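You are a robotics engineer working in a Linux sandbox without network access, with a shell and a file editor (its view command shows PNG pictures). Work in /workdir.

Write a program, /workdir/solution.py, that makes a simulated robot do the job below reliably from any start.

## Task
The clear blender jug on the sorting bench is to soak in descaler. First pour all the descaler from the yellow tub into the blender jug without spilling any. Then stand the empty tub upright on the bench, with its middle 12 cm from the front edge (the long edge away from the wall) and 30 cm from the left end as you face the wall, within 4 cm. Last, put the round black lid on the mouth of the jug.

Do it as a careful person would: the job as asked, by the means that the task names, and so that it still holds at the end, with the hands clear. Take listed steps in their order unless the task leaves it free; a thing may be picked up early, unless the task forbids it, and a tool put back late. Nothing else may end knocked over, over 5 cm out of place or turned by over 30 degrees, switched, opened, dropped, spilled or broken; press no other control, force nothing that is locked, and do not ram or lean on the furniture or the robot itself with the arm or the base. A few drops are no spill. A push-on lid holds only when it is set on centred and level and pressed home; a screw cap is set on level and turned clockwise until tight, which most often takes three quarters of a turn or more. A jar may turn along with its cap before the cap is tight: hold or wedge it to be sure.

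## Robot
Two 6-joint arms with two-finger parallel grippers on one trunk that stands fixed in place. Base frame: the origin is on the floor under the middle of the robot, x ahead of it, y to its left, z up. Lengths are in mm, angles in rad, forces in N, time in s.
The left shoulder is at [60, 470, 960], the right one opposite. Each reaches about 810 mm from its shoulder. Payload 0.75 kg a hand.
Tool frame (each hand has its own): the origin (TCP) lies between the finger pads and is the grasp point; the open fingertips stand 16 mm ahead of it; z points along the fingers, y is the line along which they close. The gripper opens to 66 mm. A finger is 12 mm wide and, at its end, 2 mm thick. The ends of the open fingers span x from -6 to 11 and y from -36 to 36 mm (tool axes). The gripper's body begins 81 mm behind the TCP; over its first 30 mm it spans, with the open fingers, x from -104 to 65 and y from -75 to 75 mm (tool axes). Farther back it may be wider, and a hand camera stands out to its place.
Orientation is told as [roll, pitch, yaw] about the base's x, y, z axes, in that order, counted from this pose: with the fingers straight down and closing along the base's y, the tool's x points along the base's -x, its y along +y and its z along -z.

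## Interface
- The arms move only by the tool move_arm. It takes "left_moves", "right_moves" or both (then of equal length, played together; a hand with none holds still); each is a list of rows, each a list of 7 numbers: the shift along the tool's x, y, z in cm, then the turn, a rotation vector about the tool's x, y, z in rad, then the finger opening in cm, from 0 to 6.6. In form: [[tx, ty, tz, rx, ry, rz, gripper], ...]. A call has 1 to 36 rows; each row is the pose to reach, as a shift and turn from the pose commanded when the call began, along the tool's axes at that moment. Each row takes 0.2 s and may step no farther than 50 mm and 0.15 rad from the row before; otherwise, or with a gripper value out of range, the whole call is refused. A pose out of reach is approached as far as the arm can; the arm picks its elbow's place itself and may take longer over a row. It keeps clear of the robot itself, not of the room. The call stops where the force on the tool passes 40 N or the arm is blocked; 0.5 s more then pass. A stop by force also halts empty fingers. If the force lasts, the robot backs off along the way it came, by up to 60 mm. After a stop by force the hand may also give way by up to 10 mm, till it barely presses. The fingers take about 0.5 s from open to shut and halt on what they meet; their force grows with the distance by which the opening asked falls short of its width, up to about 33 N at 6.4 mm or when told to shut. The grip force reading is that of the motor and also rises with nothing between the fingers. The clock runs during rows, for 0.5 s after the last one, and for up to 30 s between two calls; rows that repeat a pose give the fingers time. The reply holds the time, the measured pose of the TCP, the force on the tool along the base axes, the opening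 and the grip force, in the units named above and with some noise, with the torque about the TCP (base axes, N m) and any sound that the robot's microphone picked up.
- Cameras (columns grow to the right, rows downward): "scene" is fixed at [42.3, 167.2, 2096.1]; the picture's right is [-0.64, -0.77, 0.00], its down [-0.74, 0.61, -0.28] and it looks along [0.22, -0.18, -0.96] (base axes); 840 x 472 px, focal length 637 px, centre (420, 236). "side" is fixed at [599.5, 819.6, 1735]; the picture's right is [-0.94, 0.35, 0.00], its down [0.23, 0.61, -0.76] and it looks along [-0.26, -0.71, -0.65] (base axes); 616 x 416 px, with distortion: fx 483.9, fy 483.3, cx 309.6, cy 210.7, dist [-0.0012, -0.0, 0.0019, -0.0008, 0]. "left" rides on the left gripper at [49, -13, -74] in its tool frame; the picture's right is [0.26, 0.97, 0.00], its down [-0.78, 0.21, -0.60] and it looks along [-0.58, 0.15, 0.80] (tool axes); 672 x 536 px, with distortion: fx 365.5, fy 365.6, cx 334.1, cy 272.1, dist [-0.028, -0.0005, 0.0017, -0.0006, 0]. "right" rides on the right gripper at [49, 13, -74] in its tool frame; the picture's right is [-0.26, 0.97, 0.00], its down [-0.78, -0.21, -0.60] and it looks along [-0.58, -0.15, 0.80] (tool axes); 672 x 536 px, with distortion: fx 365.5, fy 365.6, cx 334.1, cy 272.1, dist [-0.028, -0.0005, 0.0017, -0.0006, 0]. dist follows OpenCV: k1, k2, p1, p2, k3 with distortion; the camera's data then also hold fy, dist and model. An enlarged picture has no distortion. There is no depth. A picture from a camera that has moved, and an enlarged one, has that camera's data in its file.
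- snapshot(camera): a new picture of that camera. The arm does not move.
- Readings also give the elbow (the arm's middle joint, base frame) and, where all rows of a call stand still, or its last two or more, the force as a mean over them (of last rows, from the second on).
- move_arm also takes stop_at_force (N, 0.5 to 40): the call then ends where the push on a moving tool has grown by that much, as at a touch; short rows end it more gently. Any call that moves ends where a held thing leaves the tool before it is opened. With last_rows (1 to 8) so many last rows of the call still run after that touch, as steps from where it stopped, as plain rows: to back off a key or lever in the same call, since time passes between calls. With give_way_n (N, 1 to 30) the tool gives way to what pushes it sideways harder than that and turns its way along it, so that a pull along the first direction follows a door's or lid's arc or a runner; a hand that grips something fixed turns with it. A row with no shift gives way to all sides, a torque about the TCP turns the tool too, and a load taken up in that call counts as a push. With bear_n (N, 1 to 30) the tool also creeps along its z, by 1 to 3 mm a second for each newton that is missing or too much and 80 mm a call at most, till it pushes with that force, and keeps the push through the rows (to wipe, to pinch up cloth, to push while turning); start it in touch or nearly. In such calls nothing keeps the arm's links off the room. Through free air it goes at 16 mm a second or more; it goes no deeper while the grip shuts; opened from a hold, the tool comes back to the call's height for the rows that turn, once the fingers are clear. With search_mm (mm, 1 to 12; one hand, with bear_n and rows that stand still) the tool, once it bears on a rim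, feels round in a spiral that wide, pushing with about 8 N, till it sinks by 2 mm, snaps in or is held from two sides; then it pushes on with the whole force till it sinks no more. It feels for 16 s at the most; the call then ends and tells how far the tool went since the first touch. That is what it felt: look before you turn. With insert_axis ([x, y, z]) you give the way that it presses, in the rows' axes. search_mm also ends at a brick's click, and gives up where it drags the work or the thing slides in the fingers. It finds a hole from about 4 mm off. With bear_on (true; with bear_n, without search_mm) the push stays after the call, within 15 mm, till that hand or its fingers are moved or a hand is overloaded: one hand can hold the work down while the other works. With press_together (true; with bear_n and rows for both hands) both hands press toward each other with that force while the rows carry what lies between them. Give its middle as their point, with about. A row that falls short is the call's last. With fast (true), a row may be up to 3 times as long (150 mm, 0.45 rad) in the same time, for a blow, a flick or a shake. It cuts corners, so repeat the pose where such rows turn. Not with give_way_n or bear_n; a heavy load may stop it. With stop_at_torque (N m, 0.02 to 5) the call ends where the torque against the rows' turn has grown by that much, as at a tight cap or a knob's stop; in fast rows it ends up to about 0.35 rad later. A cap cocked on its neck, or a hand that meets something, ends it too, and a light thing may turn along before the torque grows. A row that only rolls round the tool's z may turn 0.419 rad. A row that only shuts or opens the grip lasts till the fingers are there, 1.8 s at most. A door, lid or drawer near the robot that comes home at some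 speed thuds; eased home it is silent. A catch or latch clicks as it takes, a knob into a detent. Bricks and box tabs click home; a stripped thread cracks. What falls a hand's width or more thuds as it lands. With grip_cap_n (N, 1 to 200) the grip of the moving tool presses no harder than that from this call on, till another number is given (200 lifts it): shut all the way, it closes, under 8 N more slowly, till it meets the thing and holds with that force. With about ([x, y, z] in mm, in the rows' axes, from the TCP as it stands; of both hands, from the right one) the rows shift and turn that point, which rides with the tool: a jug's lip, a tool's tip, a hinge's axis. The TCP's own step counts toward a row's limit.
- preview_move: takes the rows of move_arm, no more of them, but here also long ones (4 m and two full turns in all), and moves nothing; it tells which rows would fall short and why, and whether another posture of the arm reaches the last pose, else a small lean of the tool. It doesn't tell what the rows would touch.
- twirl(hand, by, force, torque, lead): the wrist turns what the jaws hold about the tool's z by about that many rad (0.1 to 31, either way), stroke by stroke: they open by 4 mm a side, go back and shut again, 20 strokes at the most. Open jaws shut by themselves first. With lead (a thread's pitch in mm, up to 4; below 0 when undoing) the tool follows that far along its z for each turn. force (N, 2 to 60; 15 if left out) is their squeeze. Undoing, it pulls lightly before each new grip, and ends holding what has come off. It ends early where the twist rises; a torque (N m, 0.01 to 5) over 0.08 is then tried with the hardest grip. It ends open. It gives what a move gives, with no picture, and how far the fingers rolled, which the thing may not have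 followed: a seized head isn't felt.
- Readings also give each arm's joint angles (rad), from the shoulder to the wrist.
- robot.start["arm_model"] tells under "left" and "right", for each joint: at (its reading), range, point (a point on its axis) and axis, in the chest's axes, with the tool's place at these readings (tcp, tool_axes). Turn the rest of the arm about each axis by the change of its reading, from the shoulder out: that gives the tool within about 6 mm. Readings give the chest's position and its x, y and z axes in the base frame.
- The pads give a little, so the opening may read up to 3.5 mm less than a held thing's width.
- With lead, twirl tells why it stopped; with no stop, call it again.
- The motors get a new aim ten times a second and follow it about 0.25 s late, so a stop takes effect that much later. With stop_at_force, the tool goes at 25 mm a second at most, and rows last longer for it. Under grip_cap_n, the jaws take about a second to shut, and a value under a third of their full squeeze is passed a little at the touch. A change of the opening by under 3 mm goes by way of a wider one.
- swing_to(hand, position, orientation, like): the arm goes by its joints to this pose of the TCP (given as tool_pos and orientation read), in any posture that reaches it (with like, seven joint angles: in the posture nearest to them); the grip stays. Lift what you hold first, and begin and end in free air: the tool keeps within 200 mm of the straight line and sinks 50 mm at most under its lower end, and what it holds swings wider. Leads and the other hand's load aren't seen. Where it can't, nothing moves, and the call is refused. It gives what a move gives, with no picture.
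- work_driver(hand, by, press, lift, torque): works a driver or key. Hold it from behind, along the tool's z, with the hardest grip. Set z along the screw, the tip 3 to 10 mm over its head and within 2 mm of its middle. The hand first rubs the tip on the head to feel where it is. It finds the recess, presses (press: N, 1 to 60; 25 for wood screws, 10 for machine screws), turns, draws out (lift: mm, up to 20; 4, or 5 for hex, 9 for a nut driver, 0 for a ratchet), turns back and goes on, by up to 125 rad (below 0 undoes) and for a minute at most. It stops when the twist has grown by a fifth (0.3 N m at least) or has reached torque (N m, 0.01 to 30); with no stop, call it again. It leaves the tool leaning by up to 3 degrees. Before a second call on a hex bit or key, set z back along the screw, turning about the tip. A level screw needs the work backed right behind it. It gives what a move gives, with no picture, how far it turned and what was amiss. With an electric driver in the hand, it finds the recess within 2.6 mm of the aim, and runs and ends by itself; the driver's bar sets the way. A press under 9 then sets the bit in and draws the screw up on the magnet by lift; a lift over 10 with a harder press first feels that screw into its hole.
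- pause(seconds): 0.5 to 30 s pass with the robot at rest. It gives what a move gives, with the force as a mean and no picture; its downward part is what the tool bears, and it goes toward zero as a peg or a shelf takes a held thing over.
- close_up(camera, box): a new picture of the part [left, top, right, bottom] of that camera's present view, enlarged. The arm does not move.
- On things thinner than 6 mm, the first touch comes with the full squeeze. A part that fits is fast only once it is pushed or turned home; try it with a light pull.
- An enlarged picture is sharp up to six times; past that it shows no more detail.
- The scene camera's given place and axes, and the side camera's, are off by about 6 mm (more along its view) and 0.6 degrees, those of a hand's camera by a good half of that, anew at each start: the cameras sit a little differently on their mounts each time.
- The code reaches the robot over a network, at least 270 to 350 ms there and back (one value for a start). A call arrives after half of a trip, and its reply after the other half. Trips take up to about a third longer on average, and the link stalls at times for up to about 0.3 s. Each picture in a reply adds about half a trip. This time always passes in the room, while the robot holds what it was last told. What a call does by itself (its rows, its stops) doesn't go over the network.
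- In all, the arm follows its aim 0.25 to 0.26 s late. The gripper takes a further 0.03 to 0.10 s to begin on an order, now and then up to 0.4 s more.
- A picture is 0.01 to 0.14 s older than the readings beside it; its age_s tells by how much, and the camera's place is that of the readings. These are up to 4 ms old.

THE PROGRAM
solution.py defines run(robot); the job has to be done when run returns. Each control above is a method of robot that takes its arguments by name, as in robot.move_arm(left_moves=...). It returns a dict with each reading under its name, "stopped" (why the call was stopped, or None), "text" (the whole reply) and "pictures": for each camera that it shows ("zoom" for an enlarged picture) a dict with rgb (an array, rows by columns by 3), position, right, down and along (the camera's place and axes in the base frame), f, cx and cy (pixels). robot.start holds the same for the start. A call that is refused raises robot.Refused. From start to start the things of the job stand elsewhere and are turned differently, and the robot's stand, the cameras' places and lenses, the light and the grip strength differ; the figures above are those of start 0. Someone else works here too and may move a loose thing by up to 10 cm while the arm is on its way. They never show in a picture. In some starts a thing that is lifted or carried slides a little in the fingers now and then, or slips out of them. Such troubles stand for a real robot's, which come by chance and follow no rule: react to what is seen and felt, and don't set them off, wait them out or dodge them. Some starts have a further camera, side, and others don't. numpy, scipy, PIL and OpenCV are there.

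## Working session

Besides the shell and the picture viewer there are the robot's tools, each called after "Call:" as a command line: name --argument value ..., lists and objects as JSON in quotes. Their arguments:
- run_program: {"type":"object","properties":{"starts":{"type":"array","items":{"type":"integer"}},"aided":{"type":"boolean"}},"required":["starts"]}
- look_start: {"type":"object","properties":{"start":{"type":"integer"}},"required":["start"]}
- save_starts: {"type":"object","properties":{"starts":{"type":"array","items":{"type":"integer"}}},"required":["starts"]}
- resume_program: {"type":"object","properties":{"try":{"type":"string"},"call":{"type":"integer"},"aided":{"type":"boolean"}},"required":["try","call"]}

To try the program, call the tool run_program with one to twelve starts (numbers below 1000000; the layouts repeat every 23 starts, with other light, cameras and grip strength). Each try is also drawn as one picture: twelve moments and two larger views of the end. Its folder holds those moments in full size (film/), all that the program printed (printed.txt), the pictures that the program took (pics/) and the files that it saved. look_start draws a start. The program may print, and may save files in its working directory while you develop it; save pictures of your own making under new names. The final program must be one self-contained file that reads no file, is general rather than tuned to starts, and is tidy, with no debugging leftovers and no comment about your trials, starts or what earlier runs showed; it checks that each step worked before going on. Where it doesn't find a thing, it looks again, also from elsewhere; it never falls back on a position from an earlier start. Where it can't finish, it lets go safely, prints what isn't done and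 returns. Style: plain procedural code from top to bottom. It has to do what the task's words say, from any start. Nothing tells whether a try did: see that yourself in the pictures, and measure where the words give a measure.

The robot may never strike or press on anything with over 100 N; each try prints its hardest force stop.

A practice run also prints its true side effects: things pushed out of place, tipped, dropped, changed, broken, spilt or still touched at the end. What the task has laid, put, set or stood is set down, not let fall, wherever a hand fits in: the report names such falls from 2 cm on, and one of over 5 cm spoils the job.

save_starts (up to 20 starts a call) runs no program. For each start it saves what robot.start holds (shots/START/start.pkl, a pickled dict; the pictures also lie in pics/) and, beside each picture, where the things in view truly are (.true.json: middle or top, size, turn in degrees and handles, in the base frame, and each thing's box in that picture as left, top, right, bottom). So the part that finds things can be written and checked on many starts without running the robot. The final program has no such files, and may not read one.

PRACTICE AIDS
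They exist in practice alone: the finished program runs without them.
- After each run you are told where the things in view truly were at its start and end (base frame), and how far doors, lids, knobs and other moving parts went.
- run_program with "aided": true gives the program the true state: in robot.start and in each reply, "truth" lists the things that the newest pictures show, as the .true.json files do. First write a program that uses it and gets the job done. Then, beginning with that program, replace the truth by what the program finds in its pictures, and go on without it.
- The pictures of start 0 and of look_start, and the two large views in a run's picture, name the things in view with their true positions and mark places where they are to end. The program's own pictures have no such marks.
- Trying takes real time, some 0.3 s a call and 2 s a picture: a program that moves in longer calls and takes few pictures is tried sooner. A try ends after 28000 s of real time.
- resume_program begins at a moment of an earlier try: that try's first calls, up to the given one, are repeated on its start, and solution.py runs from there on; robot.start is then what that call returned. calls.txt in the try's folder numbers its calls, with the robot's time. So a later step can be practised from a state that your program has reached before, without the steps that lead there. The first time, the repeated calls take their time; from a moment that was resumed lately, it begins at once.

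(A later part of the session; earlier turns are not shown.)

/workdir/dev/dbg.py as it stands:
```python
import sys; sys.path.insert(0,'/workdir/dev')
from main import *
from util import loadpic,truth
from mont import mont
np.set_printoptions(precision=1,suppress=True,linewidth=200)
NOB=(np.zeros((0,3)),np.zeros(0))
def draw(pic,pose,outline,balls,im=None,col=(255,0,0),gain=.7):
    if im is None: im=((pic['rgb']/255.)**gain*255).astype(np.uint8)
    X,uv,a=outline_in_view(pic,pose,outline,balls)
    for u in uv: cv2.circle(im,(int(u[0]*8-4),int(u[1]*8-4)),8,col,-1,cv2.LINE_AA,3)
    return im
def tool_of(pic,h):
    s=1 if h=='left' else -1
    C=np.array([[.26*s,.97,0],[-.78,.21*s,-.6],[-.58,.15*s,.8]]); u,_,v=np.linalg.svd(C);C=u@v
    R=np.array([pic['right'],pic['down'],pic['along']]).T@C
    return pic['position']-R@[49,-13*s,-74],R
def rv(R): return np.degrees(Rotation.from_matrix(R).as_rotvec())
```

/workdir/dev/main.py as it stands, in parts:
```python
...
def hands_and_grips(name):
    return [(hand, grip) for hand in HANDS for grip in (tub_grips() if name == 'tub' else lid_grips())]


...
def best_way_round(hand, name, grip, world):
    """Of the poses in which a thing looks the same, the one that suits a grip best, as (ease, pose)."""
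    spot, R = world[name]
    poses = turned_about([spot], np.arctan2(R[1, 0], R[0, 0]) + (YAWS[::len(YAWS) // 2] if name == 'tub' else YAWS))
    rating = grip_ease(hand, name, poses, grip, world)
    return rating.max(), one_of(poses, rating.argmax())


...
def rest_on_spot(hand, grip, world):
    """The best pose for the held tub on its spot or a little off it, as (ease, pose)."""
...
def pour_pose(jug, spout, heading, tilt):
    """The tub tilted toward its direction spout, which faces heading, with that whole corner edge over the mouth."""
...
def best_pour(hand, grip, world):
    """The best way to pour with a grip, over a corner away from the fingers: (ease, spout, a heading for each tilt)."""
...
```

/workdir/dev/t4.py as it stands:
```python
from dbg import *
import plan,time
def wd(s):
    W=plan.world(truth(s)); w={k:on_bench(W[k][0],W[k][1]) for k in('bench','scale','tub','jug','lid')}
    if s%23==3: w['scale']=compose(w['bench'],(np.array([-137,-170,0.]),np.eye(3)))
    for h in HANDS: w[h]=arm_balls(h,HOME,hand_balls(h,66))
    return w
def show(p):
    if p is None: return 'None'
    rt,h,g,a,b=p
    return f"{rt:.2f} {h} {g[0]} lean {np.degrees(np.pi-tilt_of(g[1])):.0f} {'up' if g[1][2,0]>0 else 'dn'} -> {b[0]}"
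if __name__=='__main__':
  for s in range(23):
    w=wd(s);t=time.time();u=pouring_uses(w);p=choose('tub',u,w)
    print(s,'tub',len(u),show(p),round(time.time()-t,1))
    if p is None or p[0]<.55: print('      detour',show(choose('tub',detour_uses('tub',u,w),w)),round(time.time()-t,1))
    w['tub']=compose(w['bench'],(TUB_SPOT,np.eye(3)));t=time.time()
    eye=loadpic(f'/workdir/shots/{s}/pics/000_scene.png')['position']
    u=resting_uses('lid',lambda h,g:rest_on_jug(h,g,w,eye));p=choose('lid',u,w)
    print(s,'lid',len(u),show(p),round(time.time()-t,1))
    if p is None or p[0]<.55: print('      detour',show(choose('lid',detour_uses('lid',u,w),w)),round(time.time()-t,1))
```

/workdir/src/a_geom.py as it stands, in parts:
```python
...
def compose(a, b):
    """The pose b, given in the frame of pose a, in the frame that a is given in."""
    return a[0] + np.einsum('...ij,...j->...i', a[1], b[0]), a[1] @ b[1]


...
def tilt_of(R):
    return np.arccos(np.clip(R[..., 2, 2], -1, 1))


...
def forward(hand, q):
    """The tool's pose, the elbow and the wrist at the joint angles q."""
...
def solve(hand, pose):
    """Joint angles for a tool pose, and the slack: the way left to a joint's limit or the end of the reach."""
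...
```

```bash
cd /workdir/dev; cat > t11.py <<'EOF'
from t4 import *
for s in map(int,sys.argv[1:]):
    w=wd(s); print('layout',s,'jug',w['jug'][0],'tub',w['tub'][0],'yaw %.0f'%rv(w['tub'][1])[2]); rows=[]
    for h,g in hands_and_grips('tub'):
        r,sp,hd=best_pour(h,g,w)
        if r>.15:
            poses=compose(pour_pose(w['jug'],sp,hd,POUR_TILTS),g); q,sl=solve(h,poses)
            reach=np.linalg.norm(forward(h,q)[2]-SHOULDER[h],axis=1).max()
            rows.append((r,best_way_round(h,'tub',g,w)[0],rest_on_spot(h,g,w)[0],h,g,reach,sp))
    for key in (lambda r:-r[0],lambda r:-min(r[:2])):
      for r in sorted(rows,key=key)[:4]:
        g=r[4]; print('  pour %.2f pick %.2f rest %.2f'%r[:3],r[3],g[0],f"lean {np.degrees(np.pi-tilt_of(g[1])):.0f} {'up' if g[1][2,0]>0 else 'dn'}",g[1][:2,2],'reach %.0f spout %.0f'%(r[5],np.degrees(r[6])))
      print()
EOF
OMP_NUM_THREADS=1 MALLOC_TRIM_THRESHOLD_=1000000000 MALLOC_MMAP_THRESHOLD_=1000000000 python3 t11.py 1 2 3 5 6
```

```text
layout 1 jug [363.2  59.4 860. ] tub [ 336. -175.  860.] yaw 11
  pour 0.95 pick 0.01 rest 0.14 left [63.6  0.  68. ] lean 35 dn [0.  0.6] reach 547 spout -158
  pour 0.95 pick -0.28 rest 0.19 left [63.6  8.  68. ] lean 42 dn [0.  0.7] reach 538 spout -158
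  pour 0.95 pick -0.54 rest 0.12 left [63.6 -8.  68. ] lean 42 dn [ 0.  -0.7] reach 538 spout 158
  pour 0.95 pick -0.62 rest 0.20 left [63.6 16.  68. ] lean 49 dn [0.  0.8] reach 540 spout -158

  pour 0.65 pick 0.39 rest 1.00 right [63.6 16.  68. ] lean 49 dn [0.  0.8] reach 562 spout -135
  pour 0.38 pick 1.00 rest 1.00 right [ 8.  48.6 68. ] lean 55 up [0.8 0. ] reach 562 spout -135
  pour 0.33 pick 1.00 rest 1.00 right [ 2.  48.6 68. ] lean 49 dn [0.8 0. ] reach 576 spout -135
  pour 0.33 pick 0.65 rest 1.00 right [63.6  8.  68. ] lean 42 dn [0.  0.7] reach 578 spout -135

layout 2 jug [435.   16.7 860. ] tub [ 476. -200.  860.] yaw 0
  pour 0.83 pick -1.79 rest -1.00 left [63.6 16.  68. ] lean 49 dn [0.  0.8] reach 544 spout -135
  pour 0.83 pick -3.33 rest -1.00 left [ 63.6 -16.   68. ] lean 49 dn [ 0.  -0.8] reach 544 spout 135
  pour 0.80 pick -1.79 rest -1.00 left [63.6 16.  68. ] lean 49 up [0.  0.8] reach 544 spout -135
  pour 0.80 pick -3.33 rest -1.00 left [ 63.6 -16.   68. ] lean 49 up [ 0.  -0.8] reach 544 spout 135

  pour 0.38 pick 0.54 rest 1.00 right [ 8.  48.6 68. ] lean 55 up [0.8 0. ] reach 567 spout -135
  pour 0.30 pick 0.53 rest 1.00 right [ 2.  48.6 68. ] lean 49 dn [0.8 0. ] reach 580 spout -135
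  pour 0.30 pick 0.53 rest 1.00 right [ 2.  48.6 68. ] lean 49 up [0.8 0. ] reach 580 spout -135
  pour 0.26 pick 0.17 rest 1.00 right [63.6  0.  68. ] lean 35 dn [ 0.  -0.6] reach 579 spout 112

layout 3 jug [390.   78.4 860. ] tub [543. -93. 860.] yaw 0
  pour 0.95 pick -0.78 rest -1.00 left [63.6  8.  68. ] lean 42 dn [0.  0.7] reach 546 spout -158
  pour 0.95 pick -3.33 rest -1.00 left [63.6 -8.  68. ] lean 42 dn [ 0.  -0.7] reach 544 spout 158
  pour 0.95 pick -0.43 rest -1.00 left [63.6 16.  68. ] lean 49 dn [0.  0.8] reach 528 spout -158
  pour 0.95 pick -0.43 rest -1.00 left [63.6 16.  68. ] lean 49 up [0.  0.8] reach 513 spout -158

  pour 0.27 pick 1.00 rest 1.00 right [ 63.6 -16.   68. ] lean 49 dn [ 0.  -0.8] reach 570 spout 112
  pour 0.23 pick 1.00 rest 1.00 right [ 63.6 -16.   68. ] lean 49 up [ 0.  -0.8] reach 570 spout 112
  pour 0.18 pick 1.00 rest 1.00 right [63.6 -8.  68. ] lean 42 dn [ 0.  -0.7] reach 585 spout 112
  pour 0.17 pick 1.00 rest 0.98 right [-8.  48.6 68. ] lean 55 up [-0.8  0. ] reach 588 spout -45

layout 5 jug [342.   81.5 860. ] tub [ 315. -145.  860.] yaw -86
  pour 0.95 pick -3.33 rest 0.25 left [63.6  0.  68. ] lean 35 dn [0.  0.6] reach 534 spout -158
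  pour 0.95 pick -0.18 rest 0.14 left [63.6  0.  68. ] lean 35 dn [ 0.  -0.6] reach 534 spout 158
  pour 0.95 pick -3.33 rest 0.41 left [63.6  8.  68. ] lean 42 dn [0.  0.7] reach 546 spout 158
  pour 0.95 pick 0.03 rest 0.25 left [63.6 -8.  68. ] lean 42 dn [ 0.  -0.7] reach 543 spout 158

  pour 0.48 pick 1.00 rest 1.00 right [ 63.6 -16.   68. ] lean 49 dn [ 0.  -0.8] reach 570 spout 135
  pour 0.48 pick 1.00 rest 1.00 right [ 63.6 -16.   68. ] lean 49 up [ 0.  -0.8] reach 570 spout 135
  pour 0.49 pick 0.43 rest 1.00 right [63.6 16.  68. ] lean 49 dn [0.  0.8] reach 569 spout -135
  pour 0.49 pick 0.41 rest 1.00 right [63.6 16.  68. ] lean 49 up [0.  0.8] reach 569 spout -135

layout 6 jug [376.   58.1 860. ] tub [ 389. -109.  860.] yaw 105
  pour 0.95 pick -3.22 rest 0.17 left [63.6  8.  68. ] lean 42 dn [0.  0.7] reach 546 spout -158
  pour 0.95 pick -0.30 rest -1.00 left [63.6 -8.  68. ] lean 42 dn [ 0.  -0.7] reach 535 spout 158
  pour 0.95 pick -3.30 rest 0.19 left [63.6 16.  68. ] lean 49 dn [0.  0.8] reach 528 spout -158
  pour 0.95 pick -0.10 rest -1.00 left [ 63.6 -16.   68. ] lean 49 dn [ 0.  -0.8] reach 542 spout 158

  pour 0.70 pick 0.08 rest -1.00 left [ 0.  48.6 68. ] lean 35 dn [ 0.6 -0. ] reach 558 spout -68
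  pour 0.68 pick 0.08 rest -1.00 left [ 0.  48.6 68. ] lean 35 up [ 0.6 -0. ] reach 558 spout -68
  pour 0.34 pick 0.06 rest 0.44 right [63.6  0.  68. ] lean 42 up [ 0.  -0.7] reach 577 spout 135
  pour 0.41 pick 0.00 rest -1.00 left [ 0.  48.6 68. ] lean 25 dn [-0.4  0. ] reach 559 spout -22
```

```bash
cd /workdir && wc -l src/*.py && cat src/a_geom.py src/b_see.py
```

```text
  175 src/a_geom.py
  365 src/b_see.py
  319 src/c_plan.py
  105 src/d_move.py
  102 src/e_look.py
  309 src/f_job.py
 1375 total
"""Pour the descaler from the yellow tub into the blender jug, stand the tub on its spot, put the lid on the jug.

Lengths are in mm and angles in rad. A pose is a pair (position, rotation matrix); a thing's own frame has its
origin in the middle of its underside. The bench's frame has x toward the wall and y to the left.
"""
from functools import cache

import cv2
import numpy as np
from scipy import ndimage
from scipy.spatial.transform import Rotation, Slerp

UP = np.array([0., 0., 1.])
HANDS = ('left', 'right')
THINGS, LOOSE = ('bench', 'scale', 'tub', 'jug', 'lid'), ('tub', 'jug', 'lid')
ORIGIN = np.zeros(3), np.eye(3)
EXACT = 1e-3
YAWS = np.radians(np.arange(0, 360, 10))

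BENCH_Z = 860.
BENCH_HALF = np.array([250., 370.])
TUB_SPOT = np.array([-BENCH_HALF[0] + 120, BENCH_HALF[1] - 300, 0.])
BOARD_BOX = ((155, -195, 280), (260, 175, 530))
SCALE_BOXES = (((-140, -120, 12), (115, 120, 65)), ((-62, -128, 65), (100, 128, 105)),
               ((100, -20, 65), (135, 20, 165)), ((100, -92, 165), (140, 92, 260)))
TUB_HALF, TUB_HEIGHT, TUB_CORNER, TUB_WALL = np.array([65., 50.]), 80., 9., 2.7
TUB_BOX = np.r_[-TUB_HALF, 0], np.r_[TUB_HALF, TUB_HEIGHT]
JUG_RADIUS, JUG_HEIGHT, JUG_CONE = 70., 205., (28.5, 32.)
JUG_HANDLE = np.array([[80, 0, 182], [95, 0, 180], [107, 0, 165], [106, 0, 135], [104, 0, 105], [90, 0, 87], [75, 0, 80.]])
LID_RADIUS, LID_HEIGHT, LID_SKIRT, KNOB_RADIUS = 74., 39., 12., 25.

SHOULDER = {'left': np.array([60., 470., 960.]), 'right': np.array([60., -470., 960.])}
JOINT_LOW = np.array([-2.96, -1.81, 0.035, -2.96, 0.1, -2.96])
JOINT_HIGH = np.array([2.96, 1.22, 2.5, 2.96, 2.19, 2.96])
UPPER_ARM, FOREARM, HAND_LENGTH = np.array([60., 0., 300.]), 300., 200.
HOME = np.array([0, -.337, 1.585, 0, 1.901, 0])
# The slack that is left as the wrist gets farther from the shoulder: a stretched arm reads its friction as a large force.
REACH, REACH_SLACK = (500, 545, 575, 600, 700), (.75, .3, .11, 0, -1)
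FINGER_BALLS = np.array([[4.5, 1.5, 11, 5.5], [0, 4, 0, 6], [7, 4, 0, 6], [-3, 7, -14, 8], [8, 7, -14, 8], [-7, 11, -32, 11],
                         [9, 11, -32, 11], [-15, 11, -54, 13], [16, 11, -50, 13], [0, 11, -70, 20]])
FINGER_EDGES = np.array([[[16.5, 17.6, -21.7], [9, 2.8, 14.3]], [[9, -.9, 14.3], [-.1, -.9, 14.3]],
                         [[-.1, -.9, 14.3], [-13.1, 2.7, -21.7]]])
WIDTH = {'tub': TUB_WALL, 'lid': 2 * KNOB_RADIUS}
OPEN = {'tub': 40., 'lid': 66.}
MIDDLE = {'tub': TUB_HEIGHT / 2, 'lid': LID_HEIGHT / 2}
APPROACH, LIFT = 80., 30.


class Trouble(Exception):
    """A step did not work out."""


# ---------------------------------------------------------------- geometry

def turn(axis, angle):
    """Rotation matrices about the x (0), y (1) or z (2) axis."""
    angle = np.asarray(angle, float)
    i, j = (axis + 1) % 3, (axis + 2) % 3
    R = np.zeros(angle.shape + (3, 3))
    R[..., axis, axis] = 1
    R[..., i, i] = R[..., j, j] = np.cos(angle)
    R[..., j, i] = np.sin(angle)
    R[..., i, j] = -np.sin(angle)
    return R


def rotation(vectors):
    vectors = np.asarray(vectors, float)
    return Rotation.from_rotvec(vectors.reshape(-1, 3)).as_matrix().reshape(vectors.shape + (3,))


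def unit(v):
    return v / (np.linalg.norm(v, axis=-1, keepdims=True) + 1e-12)


def compose(a, b):
    """The pose b, given in the frame of pose a, in the frame that a is given in."""
    return a[0] + np.einsum('...ij,...j->...i', a[1], b[0]), a[1] @ b[1]


def inverse(pose):
    R = np.swapaxes(pose[1], -1, -2)
    return -np.einsum('...ij,...j->...i', R, pose[0]), R


def place(pose, points):
    """Points of a pose's frame in the outer frame."""
    return pose[0][..., None, :] + points @ np.swapaxes(pose[1], -1, -2)


def shifted(pose, by):
    return pose[0] + by, pose[1]


def on_bench(xy, yaw=0.):
    return np.array([xy[0], xy[1], BENCH_Z]), turn(2, yaw)


def tilt_of(R):
    return np.arccos(np.clip(R[..., 2, 2], -1, 1))


def levelling(R, keep=0.):
    """The rotation that brings the z axis of R back to within the angle keep of upright."""
    return rotation(unit(np.cross(R[..., 2], UP)) * np.maximum(tilt_of(R) - keep, 0)[..., None])


def box_corners(low, high):
    return np.array([[x, y, z] for x in (low[0], high[0]) for y in (low[1], high[1]) for z in (low[2], high[2])], float)


def ring(half_x, half_y, corner, step=.8):
    """Points along a level rectangle with rounded corners, and their outward normals."""
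    a = np.linspace(0, np.pi / 2, 25)
    arcs = [np.c_[sx * (half_x - corner) + corner * np.cos(a + k * np.pi / 2),
                  sy * (half_y - corner) + corner * np.sin(a + k * np.pi / 2)]
            for k, (sx, sy) in enumerate(((1, 1), (-1, 1), (-1, -1), (1, -1)))]
    line = np.concatenate(arcs + [arcs[0][:1]])
    length = np.r_[0, np.cumsum(np.linalg.norm(np.diff(line, axis=0), axis=1))]
    s = np.linspace(0, length[-1], int(length[-1] / step), endpoint=False)
    points = np.c_[np.interp(s, length, line[:, 0]), np.interp(s, length, line[:, 1]), 0 * s]
    return points, np.cross(unit(np.roll(points, -1, 0) - np.roll(points, 1, 0)), UP)


# ---------------------------------------------------------------- the arms' kinematics and shape

def forward(hand, q):
    """The tool's pose, the elbow and the wrist at the joint angles q."""
    waist = turn(2, q[..., 0])
    fore = waist @ turn(1, q[..., 1] + q[..., 2])
    elbow = SHOULDER[hand] + waist @ turn(1, q[..., 1]) @ UPPER_ARM
    wrist = elbow + FOREARM * fore[..., 2]
    R = fore @ turn(2, q[..., 3]) @ turn(1, q[..., 4]) @ turn(2, q[..., 5])
    return (wrist + HAND_LENGTH * R[..., 2], R), elbow, wrist


def solve(hand, pose):
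    """Joint angles for a tool pose, and the slack: the way left to a joint's limit or the end of the reach."""
    w = pose[0] - HAND_LENGTH * pose[1][..., 2] - SHOULDER[hand]
    out, reach = np.hypot(w[..., 0], w[..., 1]), np.linalg.norm(w, axis=-1)
    upper, crank = np.linalg.norm(UPPER_ARM), np.arctan2(UPPER_ARM[0], UPPER_ARM[2])
    bend = np.arccos(np.clip((reach ** 2 - upper ** 2 - FOREARM ** 2) / (2 * upper * FOREARM), -1, 1))
    q0 = np.arctan2(w[..., 1], w[..., 0])
    q1 = np.arctan2(out, w[..., 2]) - np.arctan2(FOREARM * np.sin(bend), upper + FOREARM * np.cos(bend)) - crank
    M = np.swapaxes(turn(2, q0) @ turn(1, q1 + bend + crank), -1, -2) @ pose[1]
    q = np.stack([q0, q1, bend + crank, np.arctan2(M[..., 1, 2], M[..., 0, 2]), tilt_of(M),
                  np.arctan2(M[..., 2, 1], -M[..., 2, 0])], -1)
    return q, np.minimum(np.minimum(q - JOINT_LOW, JOINT_HIGH - q).min(-1), np.interp(reach, REACH, REACH_SLACK))


def finger_balls(opening):
    """Balls (x, y, z, radius) round the fingers, in the tool's frame."""
    finger = FINGER_BALLS + [0, opening / 2, 0, 0]
    return np.r_[finger, finger * [1, -1, 1, 1]]


def palm_balls(hand):
    rail = [[x, y, -88, 18] for x in (-14, 10) for y in (-60, -30, 0, 30, 60)]
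    body = [[-88, 0, -105, 32], [-48, 0, -112, 22], [0, 0, -120, 34], [0, 0, -160, 34], [0, 0, -200, 34]]
    camera = [[53, 14 if hand == 'right' else -14, -80, 16]]
    return np.array(rail + body + camera, float)


def hand_balls(hand, opening):
    return np.r_[palm_balls(hand), finger_balls(opening)]


def arm_balls(hand, q, tool_balls):
    """Centres and radii of balls round the arm and round the given balls of the tool's frame."""
    tool, elbow, wrist = forward(hand, q)
    fore = wrist[..., None, :] + np.linspace(.125, 1, 8)[:, None] * (elbow - wrist)[..., None, :]
    upper = SHOULDER[hand] + np.linspace(.2, .8, 4)[:, None] * (elbow - SHOULDER[hand])[..., None, :]
    radii = np.r_[tool_balls[:, 3], 42, 50, [30] * 5, 45, [38] * 4]
    return np.concatenate([place(tool, tool_balls[:, :3]), fore, upper], -2), radii


# ---------------------------------------------------------------- pictures

def project(pic, points):
    d = points - np.array(pic['position'])
    depth = np.maximum(d @ pic['along'], 1e-3)
    x, y = d @ pic['right'] / depth, d @ pic['down'] / depth
    if pic.get('dist') is not None:
        k1, k2, p1, p2, k3 = pic['dist']
        r2 = np.minimum(x * x + y * y, 4)
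        gain = 1 + k1 * r2 + k2 * r2 ** 2 + k3 * r2 ** 3
        x, y = x * gain + 2 * p1 * x * y + p2 * (r2 + 2 * x * x), y * gain + p1 * (r2 + 2 * y * y) + 2 * p2 * x * y
    return np.stack([pic['cx'] + pic['f'] * x, pic['cy'] + pic.get('fy', pic['f']) * y], -1)


def sample(image, uv):
    """The image's values at the pixel places uv; not a number outside it."""
    if image.ndim == 3:
        return np.stack([sample(image[..., k], uv) for k in range(image.shape[2])], -1)
    return ndimage.map_coordinates(image, [uv[..., 1] - .5, uv[..., 0] - .5], order=1, cval=np.nan)


def smooth(pic, sigma=.7):
    return cv2.GaussianBlur(pic['rgb'].astype(np.float32), (0, 0), sigma)


def yellowness(rgb):
    low, high = np.minimum(rgb[..., 0], rgb[..., 1]), np.maximum(rgb[..., 0], rgb[..., 1])
    return (2 * low - high - rgb[..., 2]) / (low + 12)


def tones(rgb):
    """Log brightness, redness and lack of blue: the last two hardly change with light and shade."""
    log = np.log(rgb + 5)
    return np.stack([log.mean(-1), log[..., 0] - log[..., 1], log[..., 1] - log[..., 2]], -1)


def hidden(eye, points, balls):
    """Which points lie behind one of the balls (centres, radii)."""
    ray, to_ball = points - eye, balls[0] - eye
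    along, square = unit(ray) @ to_ball.T, (to_ball ** 2).sum(1)
    ahead = (along > 0) & (along < np.linalg.norm(ray, axis=-1)[..., None]) & (square > balls[1] ** 2)
    return (ahead & (square - along ** 2 < balls[1] ** 2)).any(-1)


def silhouette(pic, pose, boxes, shape, to_pixels):
    """A mask of the boxes as they fall on the bench's plane, seen from the camera."""
    eye, mask = np.array(pic['position']), np.zeros(shape, np.uint8)
    for box in boxes:
        ray = place(pose, box_corners(*box)) - eye
        corners = to_pixels(eye + ray * (BENCH_Z - eye[2]) / ray[:, 2:])
        cv2.fillConvexPoly(mask, cv2.convexHull(np.round(corners).astype(np.int32)), 1)
    return mask > 0


# ---------------------------------------------------------------- fitting a thing's outline to a picture

def prism_outline(eye, edge, bottom, top, rounding=0.):
    """Outline points of an upright prism seen from eye, with the direction that leads out of the outline."""
    points, out = edge
    facing = np.sum((eye - points) * out, 1) > 0
    upper, lower = facing != (eye[2] > top), facing != (eye[2] < bottom)
    X = [points[upper] + top * UP, points[lower] + bottom * UP]
    along = [np.cross(UP, out[upper]), np.cross(UP, out[lower])]
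    away = [out[upper] + UP, out[lower] - UP]
    heights = np.arange(bottom + 2, top - 1, .8)[:, None]
    for i in np.nonzero(facing != np.roll(facing, 1))[0]:
        X.append((points[i] + points[i - 1]) / 2 + heights * UP)
        along.append(UP + 0 * heights)
        away.append(out[i] + 0 * heights)
    X, along, away = np.concatenate(X), np.concatenate(along), np.concatenate(away)
    normal = unit(np.cross(along, X - eye))
    normal *= np.sign(np.sum(normal * away, 1))[:, None]
    return X + rounding * normal, normal


def tub_outline(eye):
    return prism_outline(eye, ring(*TUB_HALF, TUB_CORNER), 0, TUB_HEIGHT)


def lid_outline(eye):
    """The rounded edges of the lid's flange and of its knob."""
    flange = prism_outline(eye, ring(*[LID_RADIUS - 4] * 3), 16, 19.5, 4)
    knob = prism_outline(eye, ring(*[KNOB_RADIUS - 4] * 3), 32.5, LID_HEIGHT - 4, 4)
    return np.r_[flange[0], knob[0]], np.r_[flange[1], knob[1]]


def rim_outline(eye):
    """The part of the jug's rim that is not seen against the jug's own wall."""
    points, out = ring(*[JUG_RADIUS] * 3)
    points = points + JUG_HEIGHT * UP
    clear = np.sum(unit(eye - points) * out, 1) < .05
    return points[clear], out[clear]


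def cone_outline(eye):
    points, out = ring(*[JUG_CONE[0]] * 3)
    return points + JUG_CONE[1] * UP, out


def finger_outline(eye, opening):
    """The edges of the fingers that stand out in the hand's own camera."""
    X, normals = [], []
    for mirror in ([1, 1, 1], [1, -1, 1]):
        middle = np.array([0, opening / 2 + 5, -15]) * mirror
        for start, end in (FINGER_EDGES + [0, opening / 2, 0]) * mirror:
            X.append(np.linspace(start, end, 40)[3:-3])
            normal = unit(np.cross(end - start, X[-1] - eye))
            normals.append(normal * np.sign(np.sum((X[-1] - middle) * normal, 1))[:, None])
    return np.concatenate(X), np.concatenate(normals)


def yellow_step(inside, outside):
    """How much a change of colour looks like the edge of the tub."""
    drop = yellowness(inside) - yellowness(outside)
    return np.where(yellowness(inside) > .3, np.minimum(drop, .6), 0) * 4


def dark_step(inside, outside):
    """How much a change of colour looks like the edge of a black thing."""
    change = tones(outside) - tones(inside)
    light = np.maximum(change[..., 0], -.5 * change[..., 0])
    colourless = np.linalg.norm(tones(inside)[..., 1:], axis=-1) < .45
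    return (1.5 * light + 3 * np.linalg.norm(change[..., 1:], axis=-1)) * colourless


def glass_step(inside, outside):
    """How much a change of colour looks like the edge of greyish glass."""
    change = tones(outside) - tones(inside)
    return 12 * (change[..., 1] + change[..., 2])


def steel_step(inside, outside):
    return 2 * (tones(inside) - tones(outside))[..., 0]


# For each feature: its outline, the look of its edge, and how much of the outline a good fit must have on edges.
FEATURES = {'tub': (tub_outline, yellow_step, .55), 'lid': (lid_outline, dark_step, .4),
            'cone': (cone_outline, steel_step, .7), 'rim': (rim_outline, glass_step, .55)}


def outline_in_view(pic, pose, outline, balls):
    """Evenly spread outline points that the picture can show: in the thing's frame, in pixels, and their normals there."""
    X, normal = outline(pose[1].T @ (pic['position'] - pose[0]))
    uv = project(pic, place(pose, X))
    across = project(pic, place(pose, X + .1 * normal)) - uv
    size = np.array(pic['rgb'].shape[1::-1])
    shown = np.sort(np.unique(uv // 6 @ [1, size[0]], return_index=True)[1])
    shown = shown[(uv[shown] > 6).all(1) & (uv[shown] < size - 6).all(1)]
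    shown = shown[~hidden(pic['position'], place(pose, X[shown]), balls)]
    return X[shown], uv[shown], unit(across[shown])


def moved(pose, pivot, change):
    """The pose shifted by change[:3] and turned by change[3:] about its point pivot."""
    R = rotation(change[..., 3:]) @ pose[1]
    return pose[0] + change[..., :3] + pose[1] @ pivot - R @ pivot, R


def fit(pic, pose, outline, step, balls, shift, lean):
    """Fit an outline to the picture's edges, near a pose that is known to about shift (mm) and lean (rad).

    Returns the pose and the share of the visible outline that lies on an edge of the right kind.
    """
    spread = np.r_[np.broadcast_to(shift, 3), np.broadcast_to(lean, 3)].astype(float)
    X, uv, across = outline_in_view(pic, pose, outline, balls)
    if len(X) < 15:
        return pose, 0.
    pivot = X.mean(0)
    pixel = np.linalg.norm(place(pose, X) - pic['position'], axis=1).mean() / pic['f']
    rgb, rng = smooth(pic), np.random.default_rng(0)

    # A random search, narrowing round the best tries, brings the outline close to the edges.
    change, scatter = np.zeros(6), np.diag(spread ** 2)
    for gap in np.maximum(spread[:2].max() * np.array([.4, .3, .2, .12, .08]) / pixel, 2):
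        X, uv, across = outline_in_view(pic, moved(pose, pivot, change), outline, balls)
        if len(X) < 15:
            return pose, 0.
        X, across = X[::1 + len(X) // 80], across[::1 + len(X) // 80]
        tries = rng.multivariate_normal(change, scatter, 1000)
        uv = project(pic, place(moved(pose, pivot, tries), X))
        blurred = smooth(pic, gap / 2)
        score = np.tanh(np.nan_to_num(step(sample(blurred, uv - gap * across), sample(blurred, uv + gap * across))))
        best = tries[np.argsort(.003 * ((tries / spread) ** 2).sum(1) - score.mean(1))[:25]]
        change, scatter = best[:8].mean(0), np.cov(best.T) + np.diag((.04 * spread) ** 2)

    # Least squares on the nearest edges then settles it.
    for window in (max(3 / pixel, 3), max(1.5 / pixel, 3), 3):
        X, uv, across = outline_in_view(pic, moved(pose, pivot, change), outline, balls)
        if len(X) < 15:
            return pose, 0.
        offsets = np.arange(-window - 2, window + 2.1, .25)
        colours = sample(rgb, uv[:, None] + offsets[:, None] * across[:, None])
        strength = np.nan_to_num(step(colours[:, :-16], colours[:, 16:]))
        slope = np.nan_to_num(np.linalg.norm(colours[:, 4:-12] - colours[:, 12:-4], axis=-1))
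        edge = (np.maximum(strength, 0) * slope).argmax(1)
        found = strength[np.arange(len(X)), edge] > .3
        target = uv + offsets[8 + edge][:, None] * across
        width = max(1.5, window / 2, .5 / pixel)
        for _ in range(4):
            nudged = moved(pose, pivot, change + np.r_[np.zeros((1, 6)), 1e-4 * np.eye(6)])
            miss = np.sum((project(pic, place(nudged, X)) - target) * across, -1)
            jacobian = (miss[1:] - miss[0]) / 1e-4
            weighted = jacobian * found / (1 + (miss[0] / width) ** 2) ** 2 / (2 * width) ** 2
            change = change - np.linalg.solve(weighted @ jacobian.T + np.diag(spread ** -2),
                                              weighted @ miss[0] + change / spread ** 2)
    return moved(pose, pivot, change), float(np.mean(found & (np.abs(miss[0]) < max(2, 1 / pixel))))


def match(pic, feature, pose, balls, shift, lean=EXACT):
    """The pose in which a feature shows near the given one, or None."""
    outline, step, least = FEATURES[feature]
    pose, quality = fit(pic, pose, outline, step, balls, shift, lean)
    return pose if quality > least else None


def share_in_view(eye, feature, pose, balls):
    points = place(pose, FEATURES[feature][0](pose[1].T @ (eye - pose[0]))[0])
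    return 1 - hidden(eye, points, balls).mean()


# ---------------------------------------------------------------- finding things in a picture of the whole bench

def plan_view(pic, frame, half, cell):
    """The picture laid on a level plane: its colours, and where each cell lies. Rows run along the frame's x."""
    x, y = np.meshgrid(np.arange(-half[0], half[0] + 1, cell), np.arange(-half[1], half[1] + 1, cell), indexing='ij')
    points = frame[0] + np.stack([x, y, 0 * x], -1) @ frame[1].T
    return sample(smooth(pic), project(pic, points)), points


def disc_mean(values, inner, outer, cell):
    """The mean of the known values in a ring round each cell; not a number where few are known."""
    r = np.hypot(*np.mgrid[-outer:outer + 1:cell, -outer:outer + 1:cell])
    kernel = ((r >= inner) & (r <= outer)).astype(np.float64)
    total, count = (cv2.filter2D(v, -1, kernel / kernel.sum(), borderType=cv2.BORDER_CONSTANT)
                    for v in (np.nan_to_num(values).astype(np.float64), np.isfinite(values).astype(np.float64)))
    return np.where(count > .3, total / np.maximum(count, .3), np.nan)


def best_cell(score, least):
    score = np.nan_to_num(score, nan=-np.inf)
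    return np.unravel_index(score.argmax(), score.shape) if score.max() > least else None


def find_tub(pic):
    """The upright tub's rough pose: the yellow patch that best matches its outline."""
    frame, half, cell = on_bench((550, 0)), (450, 700), 4
    rgb, points = plan_view(pic, frame, half, cell)
    yellow = np.nan_to_num(yellowness(rgb))
    labels, count = ndimage.label(cv2.dilate((yellow > max(.25, .55 * np.sort(yellow, None)[-100])).astype(np.uint8), None))
    eye, box = np.array(pic['position']), (np.r_[2 - TUB_HALF, 0], np.r_[TUB_HALF - 2, TUB_HEIGHT])
    best, tub = .6, None
    for label in np.nonzero(np.bincount(labels.ravel())[1:] > 100)[0] + 1:
        patch = np.zeros(labels.shape, np.uint8)
        cv2.fillConvexPoly(patch, cv2.convexHull(np.argwhere(labels == label)[:, ::-1].astype(np.int32)), 1)
        patch = cv2.erode(patch, None) > 0
        ray = points[patch].mean(0) - eye
        middle = eye + ray * (BENCH_Z + .55 * TUB_HEIGHT - eye[2]) / ray[2]
        for yaw in np.radians(np.arange(0, 180, 4)):
            pose = on_bench(middle, yaw)
            mask = silhouette(pic, pose, [box], patch.shape, lambda p: ((p - points[0, 0]) / cell)[:, 1::-1])
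            overlap = (mask & patch).sum() / (mask | patch).sum()
            if overlap > best:
                best, tub = overlap, pose
    return tub


def wood_tone(pic, near):
    """The bench's tones, from the warm-coloured surroundings of a point on it."""
    rgb, points = plan_view(pic, on_bench(near), (170, 170), 4)
    tone = tones(rgb)[(np.linalg.norm(points - near, axis=-1) > 90) & (yellowness(rgb) < .3)]
    warmth = tone[:, 1] + tone[:, 2]
    low, high = np.percentile(warmth, [35, 75])
    return np.median(tone[(warmth >= low) & (warmth <= high)], 0)


def woodness(rgb, wood):
    off = tones(rgb) - wood
    off[..., 0] = np.maximum(off[..., 0] - .15, -.3 * off[..., 0])
    return np.exp(-((off / [.25, .06, .14]) ** 2).sum(-1) / 2)


def wood_edge(rgb, wood):
    """For each row, the share of its cells where the wood of the rows before it ends."""
    rgb = ndimage.uniform_filter1d(np.nan_to_num(rgb), 15, axis=1)
    tone = tones(rgb)
    change = np.linalg.norm((np.roll(tone, -1, 0) - np.roll(tone, 1, 0)) * [1, 3, 3], axis=-1)
    return (change / (change + .08) * np.roll(woodness(rgb, wood), 3, 0) * np.roll(rgb[..., 0] > 0, -2, 0)).mean(1)


def find_bench(pic, wood):
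    """The bench top's pose: the rectangle of its size that holds the most wood, set on its front and side edges."""
    best, bench = .1, None
    for yaw in np.radians(np.arange(-81, 82, 3)):
        frame = on_bench((550, 0), yaw)
        rgb, points = plan_view(pic, frame, BENCH_HALF + 450, 10)
        score = ndimage.uniform_filter(np.nan_to_num(woodness(rgb, wood) - .3), np.round(BENCH_HALF / 5), mode='constant')
        if score.max() > best:
            best, bench = score.max(), (points[best_cell(score, 0)], frame[1])
    if bench is None:
        return None
    best, rough, slack = .4, bench, 90
    bench = None
    for yaw in np.radians(np.arange(-5, 5.1, .5)):
        frame = rough[0], rough[1] @ turn(2, yaw)
        rgb, _ = plan_view(pic, frame, BENCH_HALF + slack, 2)
        lengthwise, crosswise = rgb[:, slack // 2:-slack // 2], rgb[slack // 2:-slack // 2].swapaxes(0, 1)
        depth = wood_edge(lengthwise[::-1], wood)[::-1][:slack + 1] + .3 * wood_edge(lengthwise, wood)[-slack - 1:]
        width = wood_edge(crosswise[::-1], wood)[::-1][:slack + 1] + wood_edge(crosswise, wood)[-slack - 1:]
        if depth[3:-3].max() + width[3:-3].max() > best:
            best = depth[3:-3].max() + width[3:-3].max()
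            bench = compose(frame, (np.r_[depth[3:-3].argmax(), width[3:-3].argmax(), 0] * 2. - (slack - 6) * (1 - UP),
                                    np.eye(3)))
    return bench


def bench_view(pic, bench, height, balls):
    """A plan view over the bench at a height, with what the arms and the breaker board hide marked as unknown."""
    rgb, points = plan_view(pic, shifted(bench, height * UP), BENCH_HALF, 4)
    eye = np.array(pic['position'])
    grow = (BENCH_Z + height - eye[2]) / (BENCH_Z - eye[2])
    board = silhouette(pic, bench, [BOARD_BOX], rgb.shape[:2],
                       lambda p: ((eye + (p - eye) * grow - points[0, 0]) @ bench[1] / 4)[:, 1::-1])
    rgb[board | hidden(eye, points, balls)] = np.nan
    return rgb, points


def find_jug(pic, bench, balls):
    """The jug's rough place: its bright steel cone shows in a dark ring."""
    rgb, points = bench_view(pic, bench, JUG_CONE[1], balls)
    light = tones(rgb)[..., 0]
    around = disc_mean(light, 34, 48, 4)
    uneven = np.sqrt(np.maximum(disc_mean(light ** 2, 34, 48, 4) - around ** 2, 0))
    cell = best_cell(np.minimum(disc_mean(light, 0, 16, 4), disc_mean(light, 16, 24, 4)) - around - uneven, .25)
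    return None if cell is None else on_bench(points[cell])


def handle_yaw(pic, jug):
    """The way the jug's black handle points."""
    yaws, light = np.radians(np.arange(0, 360, 3)), tones(smooth(pic))[..., 0]
    beside = [sample(light, project(pic, place((jug[0], turn(2, yaws + by)), JUG_HANDLE))) for by in (0, -.25, .25)]
    return yaws[np.nan_to_num(np.minimum(beside[1], beside[2]) - beside[0] * 1.3).mean(1).argmax()]


def find_lid(pic, bench, wood, balls):
    """The lid's rough place: a dark, colourless disc with wood round it."""
    rgb, points = bench_view(pic, bench, 20, balls)
    off = tones(rgb) - wood
    black = np.clip(-(off[..., 1] + off[..., 2]) / (.5 * wood[1:].sum()), 0, 1) * np.clip(-off[..., 0] / .4, 0, 1)
    inside = np.minimum(disc_mean(black, 0, 40, 4), disc_mean(black, 40, 68, 4))
    cell = best_cell(inside - disc_mean(black, 80, 100, 4), .35)
    return None if cell is None else on_bench(points[cell])


def find_scale(pic, bench, wood, balls, things):
    """The scale's pose: its outline covers the part of the bench where neither wood nor another thing shows."""
    rgb, points = bench_view(pic, bench, 0, balls)
    value = np.nan_to_num(.5 - woodness(rgb, wood))
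    for thing in things:
        value[np.linalg.norm(points - thing[0], axis=-1) < 90] = 0
    poses = [compose(bench, (np.array([x, y, 0.]), np.eye(3))) for x in range(-180, 111, 6) for y in range(-300, 301, 6)]
    totals = [value[silhouette(pic, pose, SCALE_BOXES, value.shape,
                               lambda p: ((p - points[0, 0]) @ bench[1] / 4)[:, 1::-1])].sum() for pose in poses]
    return poses[np.argmax(totals)] if max(totals) > 500 else None
```

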